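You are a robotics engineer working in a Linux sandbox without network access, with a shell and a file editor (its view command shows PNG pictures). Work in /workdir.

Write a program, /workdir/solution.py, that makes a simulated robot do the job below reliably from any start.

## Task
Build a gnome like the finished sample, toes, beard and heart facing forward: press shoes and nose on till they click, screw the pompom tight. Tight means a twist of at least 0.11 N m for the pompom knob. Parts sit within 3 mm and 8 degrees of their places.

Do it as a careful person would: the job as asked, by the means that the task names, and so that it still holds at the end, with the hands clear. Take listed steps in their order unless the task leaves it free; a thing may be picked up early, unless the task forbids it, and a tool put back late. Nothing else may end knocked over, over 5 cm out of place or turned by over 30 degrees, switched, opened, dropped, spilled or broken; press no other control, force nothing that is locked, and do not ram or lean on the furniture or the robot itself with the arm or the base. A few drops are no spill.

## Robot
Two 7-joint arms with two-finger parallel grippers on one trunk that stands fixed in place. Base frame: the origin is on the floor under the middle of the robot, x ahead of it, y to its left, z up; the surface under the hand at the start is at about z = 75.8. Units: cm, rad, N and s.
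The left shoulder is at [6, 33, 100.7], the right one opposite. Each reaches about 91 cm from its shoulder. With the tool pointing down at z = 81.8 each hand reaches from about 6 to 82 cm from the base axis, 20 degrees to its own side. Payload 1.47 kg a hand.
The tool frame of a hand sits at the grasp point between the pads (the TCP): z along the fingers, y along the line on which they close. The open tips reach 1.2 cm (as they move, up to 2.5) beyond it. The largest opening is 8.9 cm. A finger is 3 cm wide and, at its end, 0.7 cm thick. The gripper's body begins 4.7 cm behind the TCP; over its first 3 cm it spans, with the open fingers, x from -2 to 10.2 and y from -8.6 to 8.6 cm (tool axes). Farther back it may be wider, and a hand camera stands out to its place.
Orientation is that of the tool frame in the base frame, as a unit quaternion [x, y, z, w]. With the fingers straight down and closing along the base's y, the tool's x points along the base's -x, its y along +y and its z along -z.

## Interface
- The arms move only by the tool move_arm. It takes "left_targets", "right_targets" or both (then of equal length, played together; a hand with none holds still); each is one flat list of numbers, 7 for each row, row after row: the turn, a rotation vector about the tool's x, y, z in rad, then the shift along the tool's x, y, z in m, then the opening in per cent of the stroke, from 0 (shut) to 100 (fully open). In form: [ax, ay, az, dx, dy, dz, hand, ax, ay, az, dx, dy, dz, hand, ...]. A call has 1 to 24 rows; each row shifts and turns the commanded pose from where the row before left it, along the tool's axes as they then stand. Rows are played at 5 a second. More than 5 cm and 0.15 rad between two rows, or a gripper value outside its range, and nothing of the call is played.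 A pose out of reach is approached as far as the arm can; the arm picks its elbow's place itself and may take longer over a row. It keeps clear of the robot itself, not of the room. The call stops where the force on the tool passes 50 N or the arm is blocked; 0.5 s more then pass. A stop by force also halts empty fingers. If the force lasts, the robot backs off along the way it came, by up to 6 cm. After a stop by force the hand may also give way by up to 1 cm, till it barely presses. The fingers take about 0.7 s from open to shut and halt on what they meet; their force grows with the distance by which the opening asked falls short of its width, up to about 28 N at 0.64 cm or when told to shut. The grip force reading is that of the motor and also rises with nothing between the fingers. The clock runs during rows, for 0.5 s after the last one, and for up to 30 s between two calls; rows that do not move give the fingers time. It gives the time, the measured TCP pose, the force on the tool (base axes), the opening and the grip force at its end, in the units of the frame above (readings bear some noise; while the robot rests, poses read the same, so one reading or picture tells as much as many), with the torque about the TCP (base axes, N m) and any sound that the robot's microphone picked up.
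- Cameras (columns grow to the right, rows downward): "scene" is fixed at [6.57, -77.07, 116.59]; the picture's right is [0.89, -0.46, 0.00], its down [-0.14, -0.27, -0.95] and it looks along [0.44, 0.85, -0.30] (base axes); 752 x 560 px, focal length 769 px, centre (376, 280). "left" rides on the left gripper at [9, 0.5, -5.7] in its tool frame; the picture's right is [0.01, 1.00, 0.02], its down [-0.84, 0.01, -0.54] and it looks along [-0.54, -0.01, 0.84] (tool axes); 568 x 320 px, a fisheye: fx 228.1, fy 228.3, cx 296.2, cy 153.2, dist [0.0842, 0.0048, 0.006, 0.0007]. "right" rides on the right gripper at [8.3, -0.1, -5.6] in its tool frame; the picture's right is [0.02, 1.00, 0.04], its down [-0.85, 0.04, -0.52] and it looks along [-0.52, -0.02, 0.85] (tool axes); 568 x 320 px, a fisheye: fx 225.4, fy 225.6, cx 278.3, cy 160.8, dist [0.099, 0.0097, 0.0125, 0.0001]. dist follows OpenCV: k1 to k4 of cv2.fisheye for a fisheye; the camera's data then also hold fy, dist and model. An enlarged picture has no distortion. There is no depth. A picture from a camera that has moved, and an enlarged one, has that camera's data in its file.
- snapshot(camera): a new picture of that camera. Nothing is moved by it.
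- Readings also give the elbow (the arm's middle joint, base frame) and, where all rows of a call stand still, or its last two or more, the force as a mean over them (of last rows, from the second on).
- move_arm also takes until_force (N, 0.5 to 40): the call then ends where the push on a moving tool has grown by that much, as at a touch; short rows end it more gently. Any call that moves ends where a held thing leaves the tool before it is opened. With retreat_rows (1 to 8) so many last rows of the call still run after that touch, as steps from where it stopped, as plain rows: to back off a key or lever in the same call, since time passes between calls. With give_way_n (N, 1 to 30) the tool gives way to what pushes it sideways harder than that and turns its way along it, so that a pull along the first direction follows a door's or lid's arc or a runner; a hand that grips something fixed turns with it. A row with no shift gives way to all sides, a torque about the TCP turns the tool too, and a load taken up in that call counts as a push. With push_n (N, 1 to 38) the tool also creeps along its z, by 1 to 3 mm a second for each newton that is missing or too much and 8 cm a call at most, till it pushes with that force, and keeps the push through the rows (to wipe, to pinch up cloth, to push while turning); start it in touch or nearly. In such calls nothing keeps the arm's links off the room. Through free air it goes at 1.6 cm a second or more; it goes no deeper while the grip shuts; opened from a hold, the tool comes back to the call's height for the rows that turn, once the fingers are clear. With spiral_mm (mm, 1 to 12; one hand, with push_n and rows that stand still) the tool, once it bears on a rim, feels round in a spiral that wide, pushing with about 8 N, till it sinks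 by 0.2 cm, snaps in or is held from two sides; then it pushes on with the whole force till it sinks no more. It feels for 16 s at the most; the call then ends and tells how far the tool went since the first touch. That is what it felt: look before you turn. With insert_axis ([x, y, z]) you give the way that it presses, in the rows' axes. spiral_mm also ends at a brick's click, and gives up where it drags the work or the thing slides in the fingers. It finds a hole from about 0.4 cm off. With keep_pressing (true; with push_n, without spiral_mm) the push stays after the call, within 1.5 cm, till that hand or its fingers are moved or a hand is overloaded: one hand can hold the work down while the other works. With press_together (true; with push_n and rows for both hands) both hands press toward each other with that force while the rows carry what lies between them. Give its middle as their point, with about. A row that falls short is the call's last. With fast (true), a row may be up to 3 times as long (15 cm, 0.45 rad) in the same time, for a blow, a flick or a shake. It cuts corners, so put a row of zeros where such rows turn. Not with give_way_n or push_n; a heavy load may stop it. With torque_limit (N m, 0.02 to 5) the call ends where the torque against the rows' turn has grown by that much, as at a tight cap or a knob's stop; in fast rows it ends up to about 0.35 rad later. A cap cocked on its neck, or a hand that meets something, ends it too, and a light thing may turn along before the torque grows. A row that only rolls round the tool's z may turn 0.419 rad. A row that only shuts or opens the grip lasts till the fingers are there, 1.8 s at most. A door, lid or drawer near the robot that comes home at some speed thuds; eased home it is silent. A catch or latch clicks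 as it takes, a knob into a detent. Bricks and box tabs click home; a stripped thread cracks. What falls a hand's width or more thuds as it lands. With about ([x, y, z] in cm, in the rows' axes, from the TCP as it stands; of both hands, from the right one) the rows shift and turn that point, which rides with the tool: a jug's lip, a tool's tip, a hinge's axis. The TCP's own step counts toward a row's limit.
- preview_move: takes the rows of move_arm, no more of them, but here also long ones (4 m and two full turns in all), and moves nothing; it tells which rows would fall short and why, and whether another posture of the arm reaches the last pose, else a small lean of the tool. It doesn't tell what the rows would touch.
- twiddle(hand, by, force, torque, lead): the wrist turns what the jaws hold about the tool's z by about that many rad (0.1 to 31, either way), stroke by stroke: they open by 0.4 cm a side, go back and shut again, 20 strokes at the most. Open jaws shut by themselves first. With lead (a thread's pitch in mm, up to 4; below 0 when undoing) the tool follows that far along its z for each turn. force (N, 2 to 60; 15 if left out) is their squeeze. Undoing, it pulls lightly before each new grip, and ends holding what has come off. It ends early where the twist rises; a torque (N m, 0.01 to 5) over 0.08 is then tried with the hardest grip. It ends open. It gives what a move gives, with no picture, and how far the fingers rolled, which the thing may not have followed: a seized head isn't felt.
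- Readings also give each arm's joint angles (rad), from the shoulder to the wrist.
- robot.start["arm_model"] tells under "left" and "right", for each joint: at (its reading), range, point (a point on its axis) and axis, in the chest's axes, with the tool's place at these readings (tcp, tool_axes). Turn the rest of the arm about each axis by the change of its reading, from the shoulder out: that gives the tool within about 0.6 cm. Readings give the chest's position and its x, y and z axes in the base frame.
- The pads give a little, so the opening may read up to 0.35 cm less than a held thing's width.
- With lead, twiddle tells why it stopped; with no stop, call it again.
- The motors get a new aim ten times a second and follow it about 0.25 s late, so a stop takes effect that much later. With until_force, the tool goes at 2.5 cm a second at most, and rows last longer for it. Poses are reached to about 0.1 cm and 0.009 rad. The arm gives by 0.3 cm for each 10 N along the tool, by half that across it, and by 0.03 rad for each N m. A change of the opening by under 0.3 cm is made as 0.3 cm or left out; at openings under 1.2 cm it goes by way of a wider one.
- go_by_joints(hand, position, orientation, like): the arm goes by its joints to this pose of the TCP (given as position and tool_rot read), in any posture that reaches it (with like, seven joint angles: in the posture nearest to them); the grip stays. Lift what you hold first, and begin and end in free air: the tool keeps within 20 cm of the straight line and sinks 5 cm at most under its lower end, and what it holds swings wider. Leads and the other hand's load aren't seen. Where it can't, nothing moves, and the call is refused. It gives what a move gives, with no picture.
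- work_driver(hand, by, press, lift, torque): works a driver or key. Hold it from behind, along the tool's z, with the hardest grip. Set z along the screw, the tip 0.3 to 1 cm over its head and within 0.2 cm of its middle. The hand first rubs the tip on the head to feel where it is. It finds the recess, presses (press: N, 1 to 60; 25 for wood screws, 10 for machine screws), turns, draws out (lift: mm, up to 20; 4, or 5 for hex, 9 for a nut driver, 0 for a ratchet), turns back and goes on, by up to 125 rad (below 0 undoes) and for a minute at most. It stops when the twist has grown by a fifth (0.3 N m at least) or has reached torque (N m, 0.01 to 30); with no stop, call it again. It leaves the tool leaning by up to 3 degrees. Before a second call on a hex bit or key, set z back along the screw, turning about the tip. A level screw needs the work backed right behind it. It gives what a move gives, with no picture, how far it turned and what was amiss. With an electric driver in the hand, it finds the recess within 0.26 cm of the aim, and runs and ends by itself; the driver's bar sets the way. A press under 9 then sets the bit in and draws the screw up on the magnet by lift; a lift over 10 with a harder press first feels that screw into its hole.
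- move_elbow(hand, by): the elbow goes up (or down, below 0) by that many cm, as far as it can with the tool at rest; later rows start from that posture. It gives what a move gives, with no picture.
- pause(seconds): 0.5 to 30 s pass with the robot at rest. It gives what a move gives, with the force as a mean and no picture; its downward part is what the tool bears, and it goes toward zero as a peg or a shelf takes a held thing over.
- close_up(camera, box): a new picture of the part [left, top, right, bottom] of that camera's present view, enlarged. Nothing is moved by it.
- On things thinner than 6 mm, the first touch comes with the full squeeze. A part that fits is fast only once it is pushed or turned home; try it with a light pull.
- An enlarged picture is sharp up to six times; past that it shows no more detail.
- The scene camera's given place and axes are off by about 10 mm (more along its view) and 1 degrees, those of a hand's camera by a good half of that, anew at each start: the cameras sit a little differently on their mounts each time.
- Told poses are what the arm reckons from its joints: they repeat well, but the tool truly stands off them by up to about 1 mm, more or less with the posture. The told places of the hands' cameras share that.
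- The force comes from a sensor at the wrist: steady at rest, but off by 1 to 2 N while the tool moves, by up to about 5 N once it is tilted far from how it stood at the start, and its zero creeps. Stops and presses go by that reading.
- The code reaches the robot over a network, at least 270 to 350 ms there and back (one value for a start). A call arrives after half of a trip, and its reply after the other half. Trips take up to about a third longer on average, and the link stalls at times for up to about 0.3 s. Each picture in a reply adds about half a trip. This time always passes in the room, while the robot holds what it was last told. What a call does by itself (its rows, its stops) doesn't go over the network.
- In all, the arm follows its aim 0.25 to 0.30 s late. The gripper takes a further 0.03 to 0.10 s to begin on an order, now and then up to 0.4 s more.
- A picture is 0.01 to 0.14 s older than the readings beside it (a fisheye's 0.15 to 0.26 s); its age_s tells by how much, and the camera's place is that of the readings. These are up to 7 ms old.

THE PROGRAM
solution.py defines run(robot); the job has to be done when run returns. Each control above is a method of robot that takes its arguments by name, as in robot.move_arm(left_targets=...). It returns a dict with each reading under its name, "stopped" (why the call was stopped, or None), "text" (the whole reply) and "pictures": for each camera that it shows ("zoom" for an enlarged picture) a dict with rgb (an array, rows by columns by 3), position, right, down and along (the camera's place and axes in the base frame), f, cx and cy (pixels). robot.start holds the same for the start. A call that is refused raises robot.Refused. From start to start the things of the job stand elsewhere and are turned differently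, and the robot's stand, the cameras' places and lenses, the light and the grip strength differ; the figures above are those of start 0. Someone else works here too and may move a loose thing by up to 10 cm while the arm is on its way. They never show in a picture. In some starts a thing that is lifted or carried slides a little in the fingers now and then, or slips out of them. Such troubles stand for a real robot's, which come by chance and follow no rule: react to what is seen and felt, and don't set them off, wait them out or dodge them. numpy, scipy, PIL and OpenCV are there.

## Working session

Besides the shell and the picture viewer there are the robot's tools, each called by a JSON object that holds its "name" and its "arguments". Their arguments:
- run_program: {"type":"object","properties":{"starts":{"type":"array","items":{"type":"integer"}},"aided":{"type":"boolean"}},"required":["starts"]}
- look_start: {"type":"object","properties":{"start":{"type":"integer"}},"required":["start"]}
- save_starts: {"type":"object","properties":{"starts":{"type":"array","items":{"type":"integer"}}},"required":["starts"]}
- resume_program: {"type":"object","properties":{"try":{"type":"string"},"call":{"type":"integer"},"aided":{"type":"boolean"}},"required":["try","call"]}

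Start 0 reads:
t: 0.0
left_position: [37.83, 37.71, 106.56]
left_tool_rot: [0.0, 1.0, 0.0, 0.0]
left_contact_force: [0.0, 0.0, 0.0]
left_ft_torque: [0.0, 0.0, 0.0]
left_grip_width: 8.88
left_grasp_force: 0.1
left_joint angles: [-1.005, -0.696, 0.6, 2.236, 0.372, 1.513, 2.599]
left_elbow: [0.21, 18.38, 125.99]
right_position: [38.65, -6.37, 105.14]
right_tool_rot: [0.001, 1.0, 0.0, 0.0]
right_contact_force: [0.0, 0.0, 0.0]
right_ft_torque: [0.0, 0.0, 0.0]
right_grip_width: 8.88
right_grasp_force: 0.1
right_joint angles: [0.677, -0.195, 0.007, 2.007, 0.002, 1.33, -2.457]
right_elbow: [5.51, -33.31, 130.52]
chest position: [0.01, 0.0, 100.69]
chest axes: [[1.0, -0.0004, 0.0], [0.0004, 1.0, 0.0], [0.0, 0.0, 1.0]]
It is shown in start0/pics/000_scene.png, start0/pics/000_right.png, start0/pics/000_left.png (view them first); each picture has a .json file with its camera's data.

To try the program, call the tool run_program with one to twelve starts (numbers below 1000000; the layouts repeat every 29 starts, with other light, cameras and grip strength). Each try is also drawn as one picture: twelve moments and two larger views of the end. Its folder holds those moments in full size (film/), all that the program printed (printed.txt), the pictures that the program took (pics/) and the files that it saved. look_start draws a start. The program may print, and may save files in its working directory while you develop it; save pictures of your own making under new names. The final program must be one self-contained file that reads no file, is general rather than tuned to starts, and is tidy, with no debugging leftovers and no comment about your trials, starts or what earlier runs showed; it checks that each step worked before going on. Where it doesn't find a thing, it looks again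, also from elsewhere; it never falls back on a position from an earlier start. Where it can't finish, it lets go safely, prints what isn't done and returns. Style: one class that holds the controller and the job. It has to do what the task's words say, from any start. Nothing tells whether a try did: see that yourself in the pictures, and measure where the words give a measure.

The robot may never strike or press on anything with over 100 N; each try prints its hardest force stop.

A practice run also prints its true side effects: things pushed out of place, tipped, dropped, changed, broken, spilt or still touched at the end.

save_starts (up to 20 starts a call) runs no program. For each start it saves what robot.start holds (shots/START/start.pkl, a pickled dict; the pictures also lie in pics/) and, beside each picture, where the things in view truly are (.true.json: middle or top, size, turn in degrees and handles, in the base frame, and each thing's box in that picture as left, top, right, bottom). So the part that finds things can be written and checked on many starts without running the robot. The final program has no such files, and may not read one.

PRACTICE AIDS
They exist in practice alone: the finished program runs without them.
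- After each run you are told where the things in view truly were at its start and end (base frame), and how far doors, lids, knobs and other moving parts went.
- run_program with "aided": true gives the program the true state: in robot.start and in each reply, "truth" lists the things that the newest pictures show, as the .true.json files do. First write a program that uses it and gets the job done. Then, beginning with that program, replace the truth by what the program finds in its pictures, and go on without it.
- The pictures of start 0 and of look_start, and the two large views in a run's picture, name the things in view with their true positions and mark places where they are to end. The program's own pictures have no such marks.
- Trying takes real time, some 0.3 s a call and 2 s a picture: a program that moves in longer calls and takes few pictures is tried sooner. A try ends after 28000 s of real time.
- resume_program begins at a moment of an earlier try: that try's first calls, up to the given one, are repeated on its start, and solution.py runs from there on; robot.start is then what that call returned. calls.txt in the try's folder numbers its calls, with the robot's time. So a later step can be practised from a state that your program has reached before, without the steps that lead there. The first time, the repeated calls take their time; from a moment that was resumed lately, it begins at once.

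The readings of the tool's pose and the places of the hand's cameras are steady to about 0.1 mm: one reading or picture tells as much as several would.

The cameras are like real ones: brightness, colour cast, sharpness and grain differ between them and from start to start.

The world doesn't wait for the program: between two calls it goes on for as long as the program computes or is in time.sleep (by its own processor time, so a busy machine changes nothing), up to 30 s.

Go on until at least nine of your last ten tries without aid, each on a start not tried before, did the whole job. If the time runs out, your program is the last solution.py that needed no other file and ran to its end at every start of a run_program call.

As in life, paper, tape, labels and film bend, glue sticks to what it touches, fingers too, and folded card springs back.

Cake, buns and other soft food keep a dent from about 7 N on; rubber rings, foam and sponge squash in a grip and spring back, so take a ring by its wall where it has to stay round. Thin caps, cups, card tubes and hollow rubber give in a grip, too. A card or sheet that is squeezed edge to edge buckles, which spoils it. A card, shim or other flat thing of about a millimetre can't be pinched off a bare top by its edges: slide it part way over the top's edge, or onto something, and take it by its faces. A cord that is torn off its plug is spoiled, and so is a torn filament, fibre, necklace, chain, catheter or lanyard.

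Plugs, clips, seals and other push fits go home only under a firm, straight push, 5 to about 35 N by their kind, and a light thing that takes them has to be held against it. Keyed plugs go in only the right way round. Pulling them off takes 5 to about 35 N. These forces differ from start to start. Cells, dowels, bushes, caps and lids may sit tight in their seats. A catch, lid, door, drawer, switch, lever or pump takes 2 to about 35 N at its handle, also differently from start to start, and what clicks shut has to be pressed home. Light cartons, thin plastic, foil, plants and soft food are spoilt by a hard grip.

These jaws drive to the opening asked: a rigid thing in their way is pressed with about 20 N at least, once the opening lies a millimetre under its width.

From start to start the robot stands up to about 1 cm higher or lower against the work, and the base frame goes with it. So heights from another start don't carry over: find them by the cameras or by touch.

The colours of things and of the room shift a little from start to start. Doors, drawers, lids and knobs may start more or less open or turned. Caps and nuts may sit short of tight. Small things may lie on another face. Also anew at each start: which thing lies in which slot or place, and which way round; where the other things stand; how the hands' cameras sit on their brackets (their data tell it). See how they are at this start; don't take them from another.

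```bash
cd /workdir; ls -laR . | head -50; for f in start0/pics/*.json; do echo $f; cat $f; echo; done; nproc; python3 -c "import numpy, scipy, cv2; print(numpy.__version__, scipy.__version__, cv2.__version__)"
```

```text
.:
total 16
drwxr-xr-x  4 agent agent 4096 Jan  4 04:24 .
drwxr-xr-x 22 root  root  4096 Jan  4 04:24 ..
drwxr-xr-x  2 agent agent 4096 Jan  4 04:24 pics
drwxr-xr-x  3 agent agent 4096 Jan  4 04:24 start0

./pics:
total 8
drwxr-xr-x 2 agent agent 4096 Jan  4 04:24 .
drwxr-xr-x 4 agent agent 4096 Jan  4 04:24 ..

./start0:
total 12
drwxr-xr-x 3 agent agent 4096 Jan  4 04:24 .
drwxr-xr-x 4 agent agent 4096 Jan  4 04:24 ..
drwxr-xr-x 2 agent agent 4096 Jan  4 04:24 pics

./start0/pics:
total 1116
drwxr-xr-x 2 agent agent   4096 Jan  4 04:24 .
drwxr-xr-x 3 agent agent   4096 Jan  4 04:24 ..
-rw-r--r-- 1 agent agent    271 Jan  1  1970 000_left.json
-rw-r--r-- 1 agent agent 282987 Jan  1  1970 000_left.png
-rw-r--r-- 1 agent agent    272 Jan  1  1970 000_right.json
-rw-r--r-- 1 agent agent 300119 Jan  1  1970 000_right.png
-rw-r--r-- 1 agent agent    196 Jan  1  1970 000_scene.json
-rw-r--r-- 1 agent agent 529884 Jan  1  1970 000_scene.png
start0/pics/000_left.json
{"position": [28.96, 38.18, 112.24], "right": [-0.0061, 0.9999, -0.018], "down": [0.8408, 0.0149, 0.5412], "along": [0.5413, -0.0118, -0.8407], "f": 228.1, "cx": 296.2, "cy": 153.2, "fy": 228.3, "dist": [0.0842, 0.0048, 0.006, 0.0007], "model": "fisheye", "age_s": 0.197}
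start0/pics/000_right.json
{"position": [30.25, -6.55, 110.85], "right": [-0.0189, 0.9989, -0.0426], "down": [0.8525, 0.0384, 0.5214], "along": [0.5225, -0.0266, -0.8523], "f": 225.4, "cx": 278.3, "cy": 160.8, "fy": 225.6, "dist": [0.099, 0.0097, 0.0125, 0.0001], "model": "fisheye", "age_s": 0.177}
start0/pics/000_scene.json
{"position": [6.57, -77.07, 116.59], "right": [0.8881, -0.4596, 0.0], "down": [-0.1372, -0.2651, -0.9544], "along": [0.4386, 0.8477, -0.2985], "f": 769.3, "cx": 376.0, "cy": 280.0, "age_s": 0.037}
2
2.3.5 1.16.1 4.12.0
```

View /workdir/start0/pics/000_scene.png

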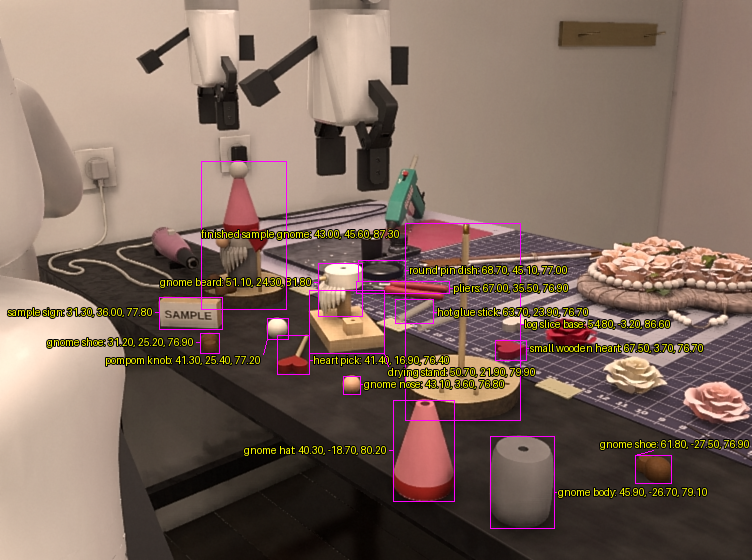

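View /workdir/start0/pics/000_right.png

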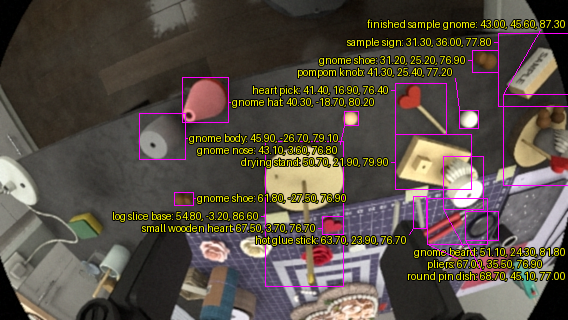

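View /workdir/start0/pics/000_left.png

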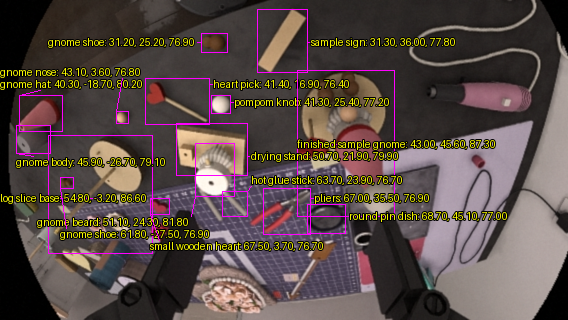

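{"name": "save_starts", "arguments": {"starts": [0,1,2,3,4,5,6,7,8,9,10,11,12,13,14,15,16,17,18,19]}}

```text
shots/0: start.pkl, pics/000_scene.true.json, pics/000_right.true.json, pics/000_left.true.json
shots/1: start.pkl, pics/000_scene.true.json, pics/000_right.true.json, pics/000_left.true.json
shots/2: start.pkl, pics/000_scene.true.json, pics/000_right.true.json, pics/000_left.true.json
shots/3: start.pkl, pics/000_scene.true.json, pics/000_right.true.json, pics/000_left.true.json
shots/4: start.pkl, pics/000_scene.true.json, pics/000_right.true.json, pics/000_left.true.json
shots/5: start.pkl, pics/000_scene.true.json, pics/000_right.true.json, pics/000_left.true.json
shots/6: start.pkl, pics/000_scene.true.json, pics/000_right.true.json, pics/000_left.true.json
shots/7: start.pkl, pics/000_scene.true.json, pics/000_right.true.json, pics/000_left.true.json
shots/8: start.pkl, pics/000_scene.true.json, pics/000_right.true.json, pics/000_left.true.json
shots/9: start.pkl, pics/000_scene.true.json, pics/000_right.true.json, pics/000_left.true.json
shots/10: start.pkl, pics/000_scene.true.json, pics/000_right.true.json, pics/000_left.true.json
shots/11: start.pkl, pics/000_scene.true.json, pics/000_right.true.json, pics/000_left.true.json
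shots/12: start.pkl, pics/000_scene.true.json, pics/000_right.true.json, pics/000_left.true.json
shots/13: start.pkl, pics/000_scene.true.json, pics/000_right.true.json, pics/000_left.true.json
shots/14: start.pkl, pics/000_scene.true.json, pics/000_right.true.json, pics/000_left.true.json
shots/15: start.pkl, pics/000_scene.true.json, pics/000_right.true.json, pics/000_left.true.json
shots/16: start.pkl, pics/000_scene.true.json, pics/000_right.true.json, pics/000_left.true.json
shots/17: start.pkl, pics/000_scene.true.json, pics/000_right.true.json, pics/000_left.true.json
shots/18: start.pkl, pics/000_scene.true.json, pics/000_right.true.json, pics/000_left.true.json
shots/19: start.pkl, pics/000_scene.true.json, pics/000_right.true.json, pics/000_left.true.json
```

```bash
cd /workdir; ls -R shots/0; cat shots/0/pics/000_scene.true.json; echo; python3 -c "
import pickle
d=pickle.load(open('shots/0/start.pkl','rb'))
for k,v in d.items():
    if k=='pictures':
        for c,p in v.items(): print(c,{a:(b.shape if hasattr(b,'shape') else b) for a,b in p.items()})
    else: print(k,':',v)
"; pip list 2>/dev/null
```

```text
shots/0:
pics
start.pkl

shots/0/pics:
000_left.json
000_left.png
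000_left.true.json
000_right.json
000_right.png
000_right.true.json
000_scene.json
000_scene.png
000_scene.true.json
{"time_s": 0.0, "things": [{"name": "log slice base", "centre": [54.8, -3.2, 86.6], "size": [14.0, 14.0, 21.4], "yaw": -36.0, "tilt": 0, "foot_top_z": [75.8, 97.3], "box": [405, 223, 520, 420]}, {"name": "gnome body", "centre": [45.9, -26.7, 79.1], "size": [5.6, 5.6, 6.6], "yaw": 22.0, "tilt": 0, "foot_top_z": [75.8, 82.4], "box": [490, 436, 554, 528]}, {"name": "gnome beard", "centre": [51.1, 24.3, 81.8], "size": [7.0, 6.9, 6.8], "yaw": -86.0, "tilt": 90, "foot_top_z": [78.3, 85.2], "box": [318, 263, 362, 316]}, {"name": "gnome hat", "centre": [40.3, -18.7, 80.2], "size": [5.8, 5.8, 8.8], "yaw": 97.0, "tilt": 0, "foot_top_z": [75.8, 84.6], "box": [393, 400, 454, 501]}, {"name": "heart pick", "centre": [41.4, 16.9, 76.4], "size": [4.0, 1.2, 11.9], "yaw": -32.0, "tilt": 90, "foot_top_z": [75.8, 77.0], "box": [277, 335, 309, 374]}, {"name": "gnome shoe", "centre": [61.8, -27.5, 76.9], "size": [2.5, 3.8, 2.1], "yaw": 178.0, "tilt": 0, "foot_top_z": [75.8, 77.9], "box": [635, 455, 671, 483]}, {"name": "gnome shoe", "centre": [31.2, 25.2, 76.9], "size": [2.5, 3.8, 2.1], "yaw": -10.0, "tilt": 0, "foot_top_z": [75.8, 77.9], "box": [200, 333, 219, 353]}, {"name": "gnome nose", "centre": [43.1, 3.6, 76.8], "size": [2.2, 2.2, 2.0], "yaw": -110.0, "tilt": 0, "foot_top_z": [75.8, 77.8], "box": [343, 376, 360, 394]}, {"name": "pompom knob", "centre": [41.3, 25.4, 77.2], "size": [3.0, 3.0, 2.8], "yaw": -176.0, "tilt": 0, "foot_top_z": [75.8, 78.6], "box": [267, 318, 288, 339]}, {"name": "finished sample gnome", "centre": [43.0, 45.6, 87.3], "size": [14.5, 14.0, 23.0], "yaw": -71.0, "tilt": 0, "foot_top_z": [75.8, 98.8], "box": [201, 161, 286, 309]}, {"name": "sample sign",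 "centre": [31.3, 36.0, 77.8], "size": [9.0, 2.2, 4.0], "yaw": -33.0, "tilt": 0, "foot_top_z": [75.8, 79.8], "box": [159, 297, 222, 329]}, {"name": "drying stand", "centre": [50.7, 21.9, 79.9], "size": [13.0, 8.0, 8.2], "yaw": -100.0, "tilt": 0, "foot_top_z": [75.8, 84.0], "box": [309, 290, 384, 353]}, {"name": "small wooden heart", "centre": [67.5, 3.7, 76.7], "size": [4.5, 4.1, 1.2], "yaw": 62.0, "tilt": 0, "foot_top_z": [76.1, 77.3], "box": [495, 340, 526, 360]}, {"name": "hot glue stick", "centre": [63.7, 23.9, 76.7], "size": [1.1, 1.1, 10.0], "yaw": 120.0, "tilt": 90, "foot_top_z": [76.1, 77.3], "box": [395, 299, 433, 323]}, {"name": "pliers", "centre": [67.0, 35.5, 76.9], "size": [17.3, 4.0, 1.6], "yaw": 137.0, "tilt": 1, "foot_top_z": [76.0, 77.8], "handles": [[69.4, 32.2, 76.8]], "box": [356, 281, 449, 293]}, {"name": "round pin dish", "centre": [68.7, 45.1, 77.0], "size": [8.7, 8.5, 1.6], "yaw": 107.0, "tilt": 0, "foot_top_z": [76.1, 77.8], "box": [358, 260, 405, 281]}]}
stopped : None
text : t: 0.0
left_position: [37.83, 37.71, 106.56]
left_tool_rot: [0.0, 1.0, 0.0, 0.0]
left_contact_force: [0.0, 0.0, 0.0]
left_ft_torque: [0.0, 0.0, 0.0]
left_grip_width: 8.88
left_grasp_force: 0.1
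left_joint angles: [-1.005, -0.696, 0.6, 2.236, 0.372, 1.513, 2.599]
left_elbow: [0.21, 18.38, 125.99]
right_position: [38.65, -6.37, 105.14]
right_tool_rot: [0.001, 1.0, 0.0, 0.0]
right_contact_force: [0.0, 0.0, 0.0]
right_ft_torque: [0.0, 0.0, 0.0]
right_grip_width: 8.88
right_grasp_force: 0.1
right_joint angles: [0.677, -0.195, 0.007, 2.007, 0.002, 1.33, -2.457]
right_elbow: [5.51, -33.31, 130.52]
chest position: [0.01, 0.0, 100.69]
chest axes: [[1.0, -0.0004, 0.0], [0.0004, 1.0, 0.0], [0.0, 0.0, 1.0]]
t : 0.0
left_position : [37.83, 37.71, 106.56]
left_tool_rot : [0.0, 1.0, 0.0, 0.0]
left_contact_force : [0.0, 0.0, 0.0]
left_ft_torque : [0.0, 0.0, 0.0]
left_grip_width : 8.88
left_grasp_force : 0.1
left_joint angles : [-1.005, -0.696, 0.6, 2.236, 0.372, 1.513, 2.599]
left_elbow : [0.21, 18.38, 125.99]
right_position : [38.65, -6.37, 105.14]
right_tool_rot : [0.001, 1.0, 0.0, 0.0]
right_contact_force : [0.0, 0.0, 0.0]
right_ft_torque : [0.0, 0.0, 0.0]
right_grip_width : 8.88
right_grasp_force : 0.1
right_joint angles : [0.677, -0.195, 0.007, 2.007, 0.002, 1.33, -2.457]
right_elbow : [5.51, -33.31, 130.52]
chest position : [0.01, 0.0, 100.69]
chest axes : [[1.0, -0.0004, 0.0], [0.0004, 1.0, 0.0], [0.0, 0.0, 1.0]]
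scene {'position': (3,), 'right': (3,), 'down': (3,), 'along': (3,), 'f': 769.3, 'cx': 376.0, 'cy': 280.0, 'age_s': 0.037, 'rgb': (560, 752, 3)}
right {'position': (3,), 'right': (3,), 'down': (3,), 'along': (3,), 'f': 225.4, 'cx': 278.3, 'cy': 160.8, 'fy': 225.6, 'dist': (4,), 'model': 'fisheye', 'age_s': 0.177, 'rgb': (320, 568, 3)}
left {'position': (3,), 'right': (3,), 'down': (3,), 'along': (3,), 'f': 228.1, 'cx': 296.2, 'cy': 153.2, 'fy': 228.3, 'dist': (4,), 'model': 'fisheye', 'age_s': 0.197, 'rgb': (320, 568, 3)}
arm_model : {'left': {'at': [-1.00496, -0.69604, 0.60127, 2.23489, 0.37158, 1.5139, 2.59897], 'range': [[-3.05433, 3.05433], [-2.02458, 2.05949], [-3.05433, 3.05433], [-0.05236, 3.15905], [-3.05433, 3.05433], [-1.65806, 3.10669], [-3.05433, 3.05433]], 'point': [[6.0, 33.0, 0.0], [6.0, 33.0, 0.0], [-4.07, 17.14, 22.48], [0.21, 18.35, 25.26], [31.3, 33.81, 30.53], [31.3, 33.81, 30.53], [37.81, 37.73, 20.83]], 'axis': [[0.0, 0.0, -1.0], [-0.8441, 0.5362, 0.0], [0.3438, 0.5413, -0.7674], [-0.4634, 0.8085, 0.3627], [-0.8551, -0.5154, 0.0566], [-0.5163, 0.8564, 0.0002], [-0.0002, -0.0004, 1.0]], 'slides': [False, False, False, False, False, False, False], 'tcp': [37.82, 37.74, 5.85], 'tool_axes': [[-1.0, 0.0001, -0.0002], [0.0001, 1.0, 0.0003], [0.0002, 0.0004, -1.0]]}, 'right': {'at': [0.67719, -0.19618, 0.00681, 2.00783, 0.00122, 1.33012, -2.45742], 'range': [[-3.05433, 3.05433], [-2.02458, 2.05949], [-3.05433, 3.05433], [-0.05236, 3.15905], [-3.05433, 3.05433], [-1.65806, 3.10669], [-3.05433, 3.05433]], 'point': [[6.0, -33.0, 0.0], [6.0, -33.0, 0.0], [1.55, -36.58, 28.74], [5.54, -33.32, 29.76], [32.76, -11.14, 29.12], [32.76, -11.14, 29.12], [38.65, -6.34, 19.41]], 'axis': [[0.0, 0.0, 1.0], [-0.6266, 0.7793, 0.0], [-0.1518, -0.1221, 0.9808], [-0.6318, 0.7751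, -0.0013], [0.7529, 0.6133, -0.2386], [-0.6316, 0.7753, -0.0002], [0.0, -0.0003, -1.0]], 'slides': [False, False, False, False, False, False, False], 'tcp': [38.65, -6.35, 4.44], 'tool_axes': [[-1.0, 0.0006, 0.0], [0.0006, 1.0, -0.0003], [0.0, -0.0003, -1.0]]}}
```

{"name": "save_starts", "arguments": {"starts": [20,21,22,23,24,25,26,27,28]}}

```text
shots/20: start.pkl, pics/000_scene.true.json, pics/000_right.true.json, pics/000_left.true.json
shots/21: start.pkl, pics/000_scene.true.json, pics/000_right.true.json, pics/000_left.true.json
shots/22: start.pkl, pics/000_scene.true.json, pics/000_right.true.json, pics/000_left.true.json
shots/23: start.pkl, pics/000_scene.true.json, pics/000_right.true.json, pics/000_left.true.json
shots/24: start.pkl, pics/000_scene.true.json, pics/000_right.true.json, pics/000_left.true.json
shots/25: start.pkl, pics/000_scene.true.json, pics/000_right.true.json, pics/000_left.true.json
shots/26: start.pkl, pics/000_scene.true.json, pics/000_right.true.json, pics/000_left.true.json
shots/27: start.pkl, pics/000_scene.true.json, pics/000_right.true.json, pics/000_left.true.json
shots/28: start.pkl, pics/000_scene.true.json, pics/000_right.true.json, pics/000_left.true.json
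```

```bash
cd /workdir; cat > lib_truth.py <<'E'
import json,pickle,numpy as np
def things(s):
    out={}
    res=[]
    for c in ['scene','left','right']:
        for t in json.load(open(f'shots/{s}/pics/000_{c}.true.json'))['things']:
            k=(t['name'],tuple(t['centre']))
            if k not in out: out[k]=t; res.append(t)
    return res
def start(s): return pickle.load(open(f'shots/{s}/start.pkl','rb'))
E
python3 -c "
from lib_truth import *
for s in range(29):
    d=start(s)
    print('---',s,d['left_position'],d['right_position'],d['scene']['position'],d['scene']['along'], d['chest position'])
    for t in things(s):
        print('   %-22s'%t['name'],t['centre'],t['size'],t['yaw'],t['tilt'],t['foot_top_z'])
" > all.txt; head -120 all.txt; grep -e '---' all.txt
```

```text
Traceback (most recent call last):
  File "<string>", line 5, in <module>
    print('---',s,d['left_position'],d['right_position'],d['scene']['position'],d['scene']['along'], d['chest position'])
                                                         ~^^^^^^^^^
KeyError: 'scene'
```

```bash
cd /workdir; python3 -c "
import cv2,numpy as np
from lib_truth import *
for k in range(0,29,6):
    ims=[start(s)['scene']['rgb'] for s in range(k,min(k+6,29))]
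    while len(ims)<6: ims.append(ims[0]*0)
    im=np.vstack([np.hstack(ims[:3]),np.hstack(ims[3:])])
    cv2.imwrite(f'pics/m_{k}.png',im[...,::-1])
"
```

```text
Traceback (most recent call last):
  File "<string>", line 5, in <module>
    ims=[start(s)['scene']['rgb'] for s in range(k,min(k+6,29))]
         ~~~~~~~~^^^^^^^^^
KeyError: 'scene'
```

```bash
cd /workdir; python3 -c "
from lib_truth import *
for s in range(29):
    d=start(s)
    print('---',s,d['left_position'],d['right_position'],d['pictures']['scene']['position'],d['pictures']['scene']['along'], d['chest position'])
    for t in things(s):
        print('   %-22s'%t['name'],t['centre'],t['size'],t['yaw'],t['tilt'],t['foot_top_z'])
" > all.txt; head -70 all.txt; grep -e '---' all.txt;  python3 -c "
import cv2,numpy as np
from lib_truth import *
for k in range(0,29,6):
    ims=[start(s)['pictures']['scene']['rgb'] for s in range(k,min(k+6,29))]
    while len(ims)<6: ims.append(ims[0]*0)
    im=np.vstack([np.hstack(ims[:3]),np.hstack(ims[3:])])
    cv2.imwrite(f'pics/m_{k}.png',im[...,::-1])
"
```

```text
--- 0 [37.83, 37.71, 106.56] [38.65, -6.37, 105.14] [  6.57 -77.07 116.59] [ 0.4386  0.8477 -0.2985] [0.01, 0.0, 100.69]
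   log slice base         [54.8, -3.2, 86.6] [14.0, 14.0, 21.4] -36.0 0 [75.8, 97.3]
   gnome body             [45.9, -26.7, 79.1] [5.6, 5.6, 6.6] 22.0 0 [75.8, 82.4]
   gnome beard            [51.1, 24.3, 81.8] [7.0, 6.9, 6.8] -86.0 90 [78.3, 85.2]
   gnome hat              [40.3, -18.7, 80.2] [5.8, 5.8, 8.8] 97.0 0 [75.8, 84.6]
   heart pick             [41.4, 16.9, 76.4] [4.0, 1.2, 11.9] -32.0 90 [75.8, 77.0]
   gnome shoe             [61.8, -27.5, 76.9] [2.5, 3.8, 2.1] 178.0 0 [75.8, 77.9]
   gnome shoe             [31.2, 25.2, 76.9] [2.5, 3.8, 2.1] -10.0 0 [75.8, 77.9]
   gnome nose             [43.1, 3.6, 76.8] [2.2, 2.2, 2.0] -110.0 0 [75.8, 77.8]
   pompom knob            [41.3, 25.4, 77.2] [3.0, 3.0, 2.8] -176.0 0 [75.8, 78.6]
   finished sample gnome  [43.0, 45.6, 87.3] [14.5, 14.0, 23.0] -71.0 0 [75.8, 98.8]
   sample sign            [31.3, 36.0, 77.8] [9.0, 2.2, 4.0] -33.0 0 [75.8, 79.8]
   drying stand           [50.7, 21.9, 79.9] [13.0, 8.0, 8.2] -100.0 0 [75.8, 84.0]
   small wooden heart     [67.5, 3.7, 76.7] [4.5, 4.1, 1.2] 62.0 0 [76.1, 77.3]
   hot glue stick         [63.7, 23.9, 76.7] [1.1, 1.1, 10.0] 120.0 90 [76.1, 77.3]
   pliers                 [67.0, 35.5, 76.9] [17.3, 4.0, 1.6] 137.0 1 [76.0, 77.8]
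   round pin dish         [68.7, 45.1, 77.0] [8.7, 8.5, 1.6] 107.0 0 [76.1, 77.8]
--- 1 [36.74, 13.58, 110.69] [38.67, -25.41, 107.23] [  5.94  74.   128.35] [ 0.3692 -0.7831 -0.5004] [-0.01, -0.01, 100.69]
   log slice base         [55.2, -9.2, 86.0] [14.0, 14.0, 21.4] -81.0 0 [75.2, 96.7]
   gnome body             [41.5, -38.0, 78.5] [5.6, 5.6, 6.6] -20.0 0 [75.2, 81.8]
   gnome beard            [57.4, 12.4, 81.2] [7.0, 6.9, 6.8] -97.0 90 [77.7, 84.6]
   gnome hat              [56.6, -27.3, 79.7] [5.8, 5.8, 8.8] -9.0 0 [75.3, 84.1]
   heart pick             [42.4, -11.0, 75.8] [4.0, 1.2, 11.9] 164.0 90 [75.2, 76.4]
   gnome shoe             [51.7, -22.5, 76.3] [2.5, 3.8, 2.1] 14.0 0 [75.3, 77.4]
   gnome shoe             [40.1, -26.8, 76.3] [2.5, 3.8, 2.1] -145.0 0 [75.3, 77.4]
   gnome nose             [46.5, 20.2, 76.3] [2.2, 2.2, 2.0] -41.0 0 [75.2, 77.3]
   pompom knob            [44.8, 9.8, 76.6] [3.0, 3.0, 2.8] 40.0 0 [75.3, 78.0]
   sample sign            [37.6, 32.4, 77.2] [9.0, 2.2, 4.0] -87.0 0 [75.2, 79.2]
   drying stand           [56.8, 9.9, 79.3] [13.0, 8.0, 8.2] -105.0 0 [75.2, 83.4]
   finished sample gnome  [51.9, 36.9, 86.8] [14.5, 14.0, 23.0] -86.0 0 [75.2, 98.3]
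   loose rose head        [68.6, -22.7, 77.4] [6.6, 6.6, 3.8] -119.0 0 [75.5, 79.3]
--- 2 [45.95, 20.58, 101.88] [42.18, -18.98, 102.43] [  1.85  -6.05 169.92] [ 0.4385  0.0534 -0.8971] [-0.01, 0.01, 100.69]
   log slice base         [42.3, -12.8, 86.3] [14.0, 14.0, 21.4] -85.0 0 [75.6, 97.0]
   gnome body             [38.8, 5.2, 78.9] [5.6, 5.6, 6.6] 128.0 0 [75.6, 82.2]
   gnome beard            [50.9, 11.0, 81.5] [7.0, 6.9, 6.8] -97.0 90 [78.1, 85.0]
   gnome hat              [33.6, -27.9, 80.0] [5.8, 5.8, 8.8] 123.0 0 [75.6, 84.4]
   heart pick             [45.6, -1.1, 76.2] [4.0, 1.2, 11.9] -105.0 90 [75.6, 76.8]
   gnome shoe             [27.4, -34.6, 76.6] [2.5, 3.8, 2.1] -170.0 0 [75.6, 77.7]
   gnome shoe             [40.4, 10.8, 76.6] [2.5, 3.8, 2.1] -115.0 0 [75.6, 77.7]
   gnome nose             [30.5, -12.7, 76.6] [2.2, 2.2, 2.0] 82.0 0 [75.6, 77.6]
   pompom knob            [31.8, -4.9, 76.9] [3.0, 3.0, 2.8] -105.0 0 [75.6, 78.3]
   finished sample gnome  [51.7, 26.8, 87.1] [14.5, 14.0, 23.0] -86.0 0 [75.6, 98.6]
   sample sign            [39.4, 30.2, 77.6] [9.0, 2.2, 4.0] -84.0 0 [75.6, 79.6]
   drying stand           [50.7, 8.5, 79.7] [13.0, 8.0, 8.2] -97.0 0 [75.6, 83.8]
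   loose rose head        [57.4, -24.2, 77.8] [6.6, 6.6, 3.8] -49.0 0 [75.9, 79.7]
   small wooden heart     [60.0, -11.0, 76.5] [4.5, 4.1, 1.2] 84.0 0 [75.9, 77.1]
   pliers                 [63.5, 9.0, 76.6] [17.3, 4.0, 1.6] 119.0 1 [75.7, 77.6]
   loose rose head        [62.9, -33.7, 77.8] [6.6, 6.6, 3.8] -113.0 0 [75.9, 79.7]
--- 3 [37.97, 26.5, 107.2] [38.22, -8.52, 110.46] [-12.91  26.19 160.63] [ 0.5795 -0.2858 -0.7632] [0.01, -0.0, 100.69]
   log slice base         [52.0, 0.5, 86.6] [14.0, 14.0, 21.4] 177.0 0 [75.9, 97.4]
   gnome body             [57.9, -19.8, 79.2] [5.6, 5.6, 6.6] -67.0 0 [75.9, 82.5]
   gnome beard            [48.1, 25.4, 81.9] [7.0, 6.9, 6.8] -78.0 90 [78.4, 85.3]
   gnome hat              [59.9, -11.0, 80.3] [5.8, 5.8, 8.8] 120.0 0 [75.9, 84.7]
   heart pick             [51.8, 12.8, 76.5] [4.0, 1.2, 11.9] -69.0 90 [75.9, 77.1]
   gnome shoe             [40.4, 10.7, 77.0] [2.5, 3.8, 2.1] -92.0 0 [75.9, 78.0]
   gnome shoe             [43.5, -21.2, 77.0] [2.5, 3.8, 2.1] -99.0 0 [75.9, 78.0]
   gnome nose             [35.7, 8.7, 76.9] [2.2, 2.2, 2.0] -88.0 0 [75.9, 77.9]
   pompom knob            [36.0, 25.5, 77.3] [3.0, 3.0, 2.8] -22.0 0 [75.9, 78.7]
   finished sample gnome  [45.3, 38.9, 87.4] [14.5, 14.0, 23.0] -64.0 0 [75.9, 98.9]
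   sample sign            [33.0, 38.2, 77.9] [9.0, 2.2, 4.0] -107.0 0 [75.9, 79.9]
   drying stand           [48.6, 23.0, 80.0] [13.0, 8.0, 8.2] -78.0 0 [75.9, 84.1]
   pliers                 [58.6, 32.0, 77.0] [17.3, 4.0, 1.6] 95.0 1 [76.1, 77.9]
   hot glue stick         [68.2, 18.9, 76.8] [1.1, 1.1, 10.0] 100.0 90 [76.1, 77.4]
   small wooden heart     [65.3, 4.5, 76.8] [4.5, 4.1, 1.2] 87.0 0 [76.2, 77.4]
--- 4 [44.93, 11.07, 101.14] [50.92, -35.5, 101.65] [  6.41 -77.01 114.36] [ 0.459   0.8509 -0.2556] [-0.01, 0.0, 100.71]
   log slice base         [38.9, -27.7, 87.3] [14.0, 14.0, 21.4] -99.0 0 [76.6, 98.0]
   gnome body             [43.2, -3.8, 79.9] [5.6, 5.6, 6.6] -66.0 0 [76.6, 83.2]
   gnome beard            [49.5, 14.5, 82.5] [7.0, 6.9, 6.8] -84.0 90 [79.1, 86.0]
   gnome hat              [51.6, -21.9, 81.0] [5.8, 5.8, 8.8] 147.0 0 [76.6, 85.4]
   heart pick             [38.1, 9.0, 77.2] [4.0, 1.2, 11.9] -15.0 90 [76.6, 77.8]
--- 0 [37.83, 37.71, 106.56] [38.65, -6.37, 105.14] [  6.57 -77.07 116.59] [ 0.4386  0.8477 -0.2985] [0.01, 0.0, 100.69]
--- 1 [36.74, 13.58, 110.69] [38.67, -25.41, 107.23] [  5.94  74.   128.35] [ 0.3692 -0.7831 -0.5004] [-0.01, -0.01, 100.69]
--- 2 [45.95, 20.58, 101.88] [42.18, -18.98, 102.43] [  1.85  -6.05 169.92] [ 0.4385  0.0534 -0.8971] [-0.01, 0.01, 100.69]
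--- 3 [37.97, 26.5, 107.2] [38.22, -8.52, 110.46] [-12.91  26.19 160.63] [ 0.5795 -0.2858 -0.7632] [0.01, -0.0, 100.69]
--- 4 [44.93, 11.07, 101.14] [50.92, -35.5, 101.65] [  6.41 -77.01 114.36] [ 0.459   0.8509 -0.2556] [-0.01, 0.0, 100.71]Traceback (most recent call last):
  File "<string>", line 7, in <module>
    print('   %-22s'%t['name'],t['centre'],t['size'],t['yaw'],t['tilt'],t['foot_top_z'])
                                           ~^^^^^^^^
KeyError: 'size'
```

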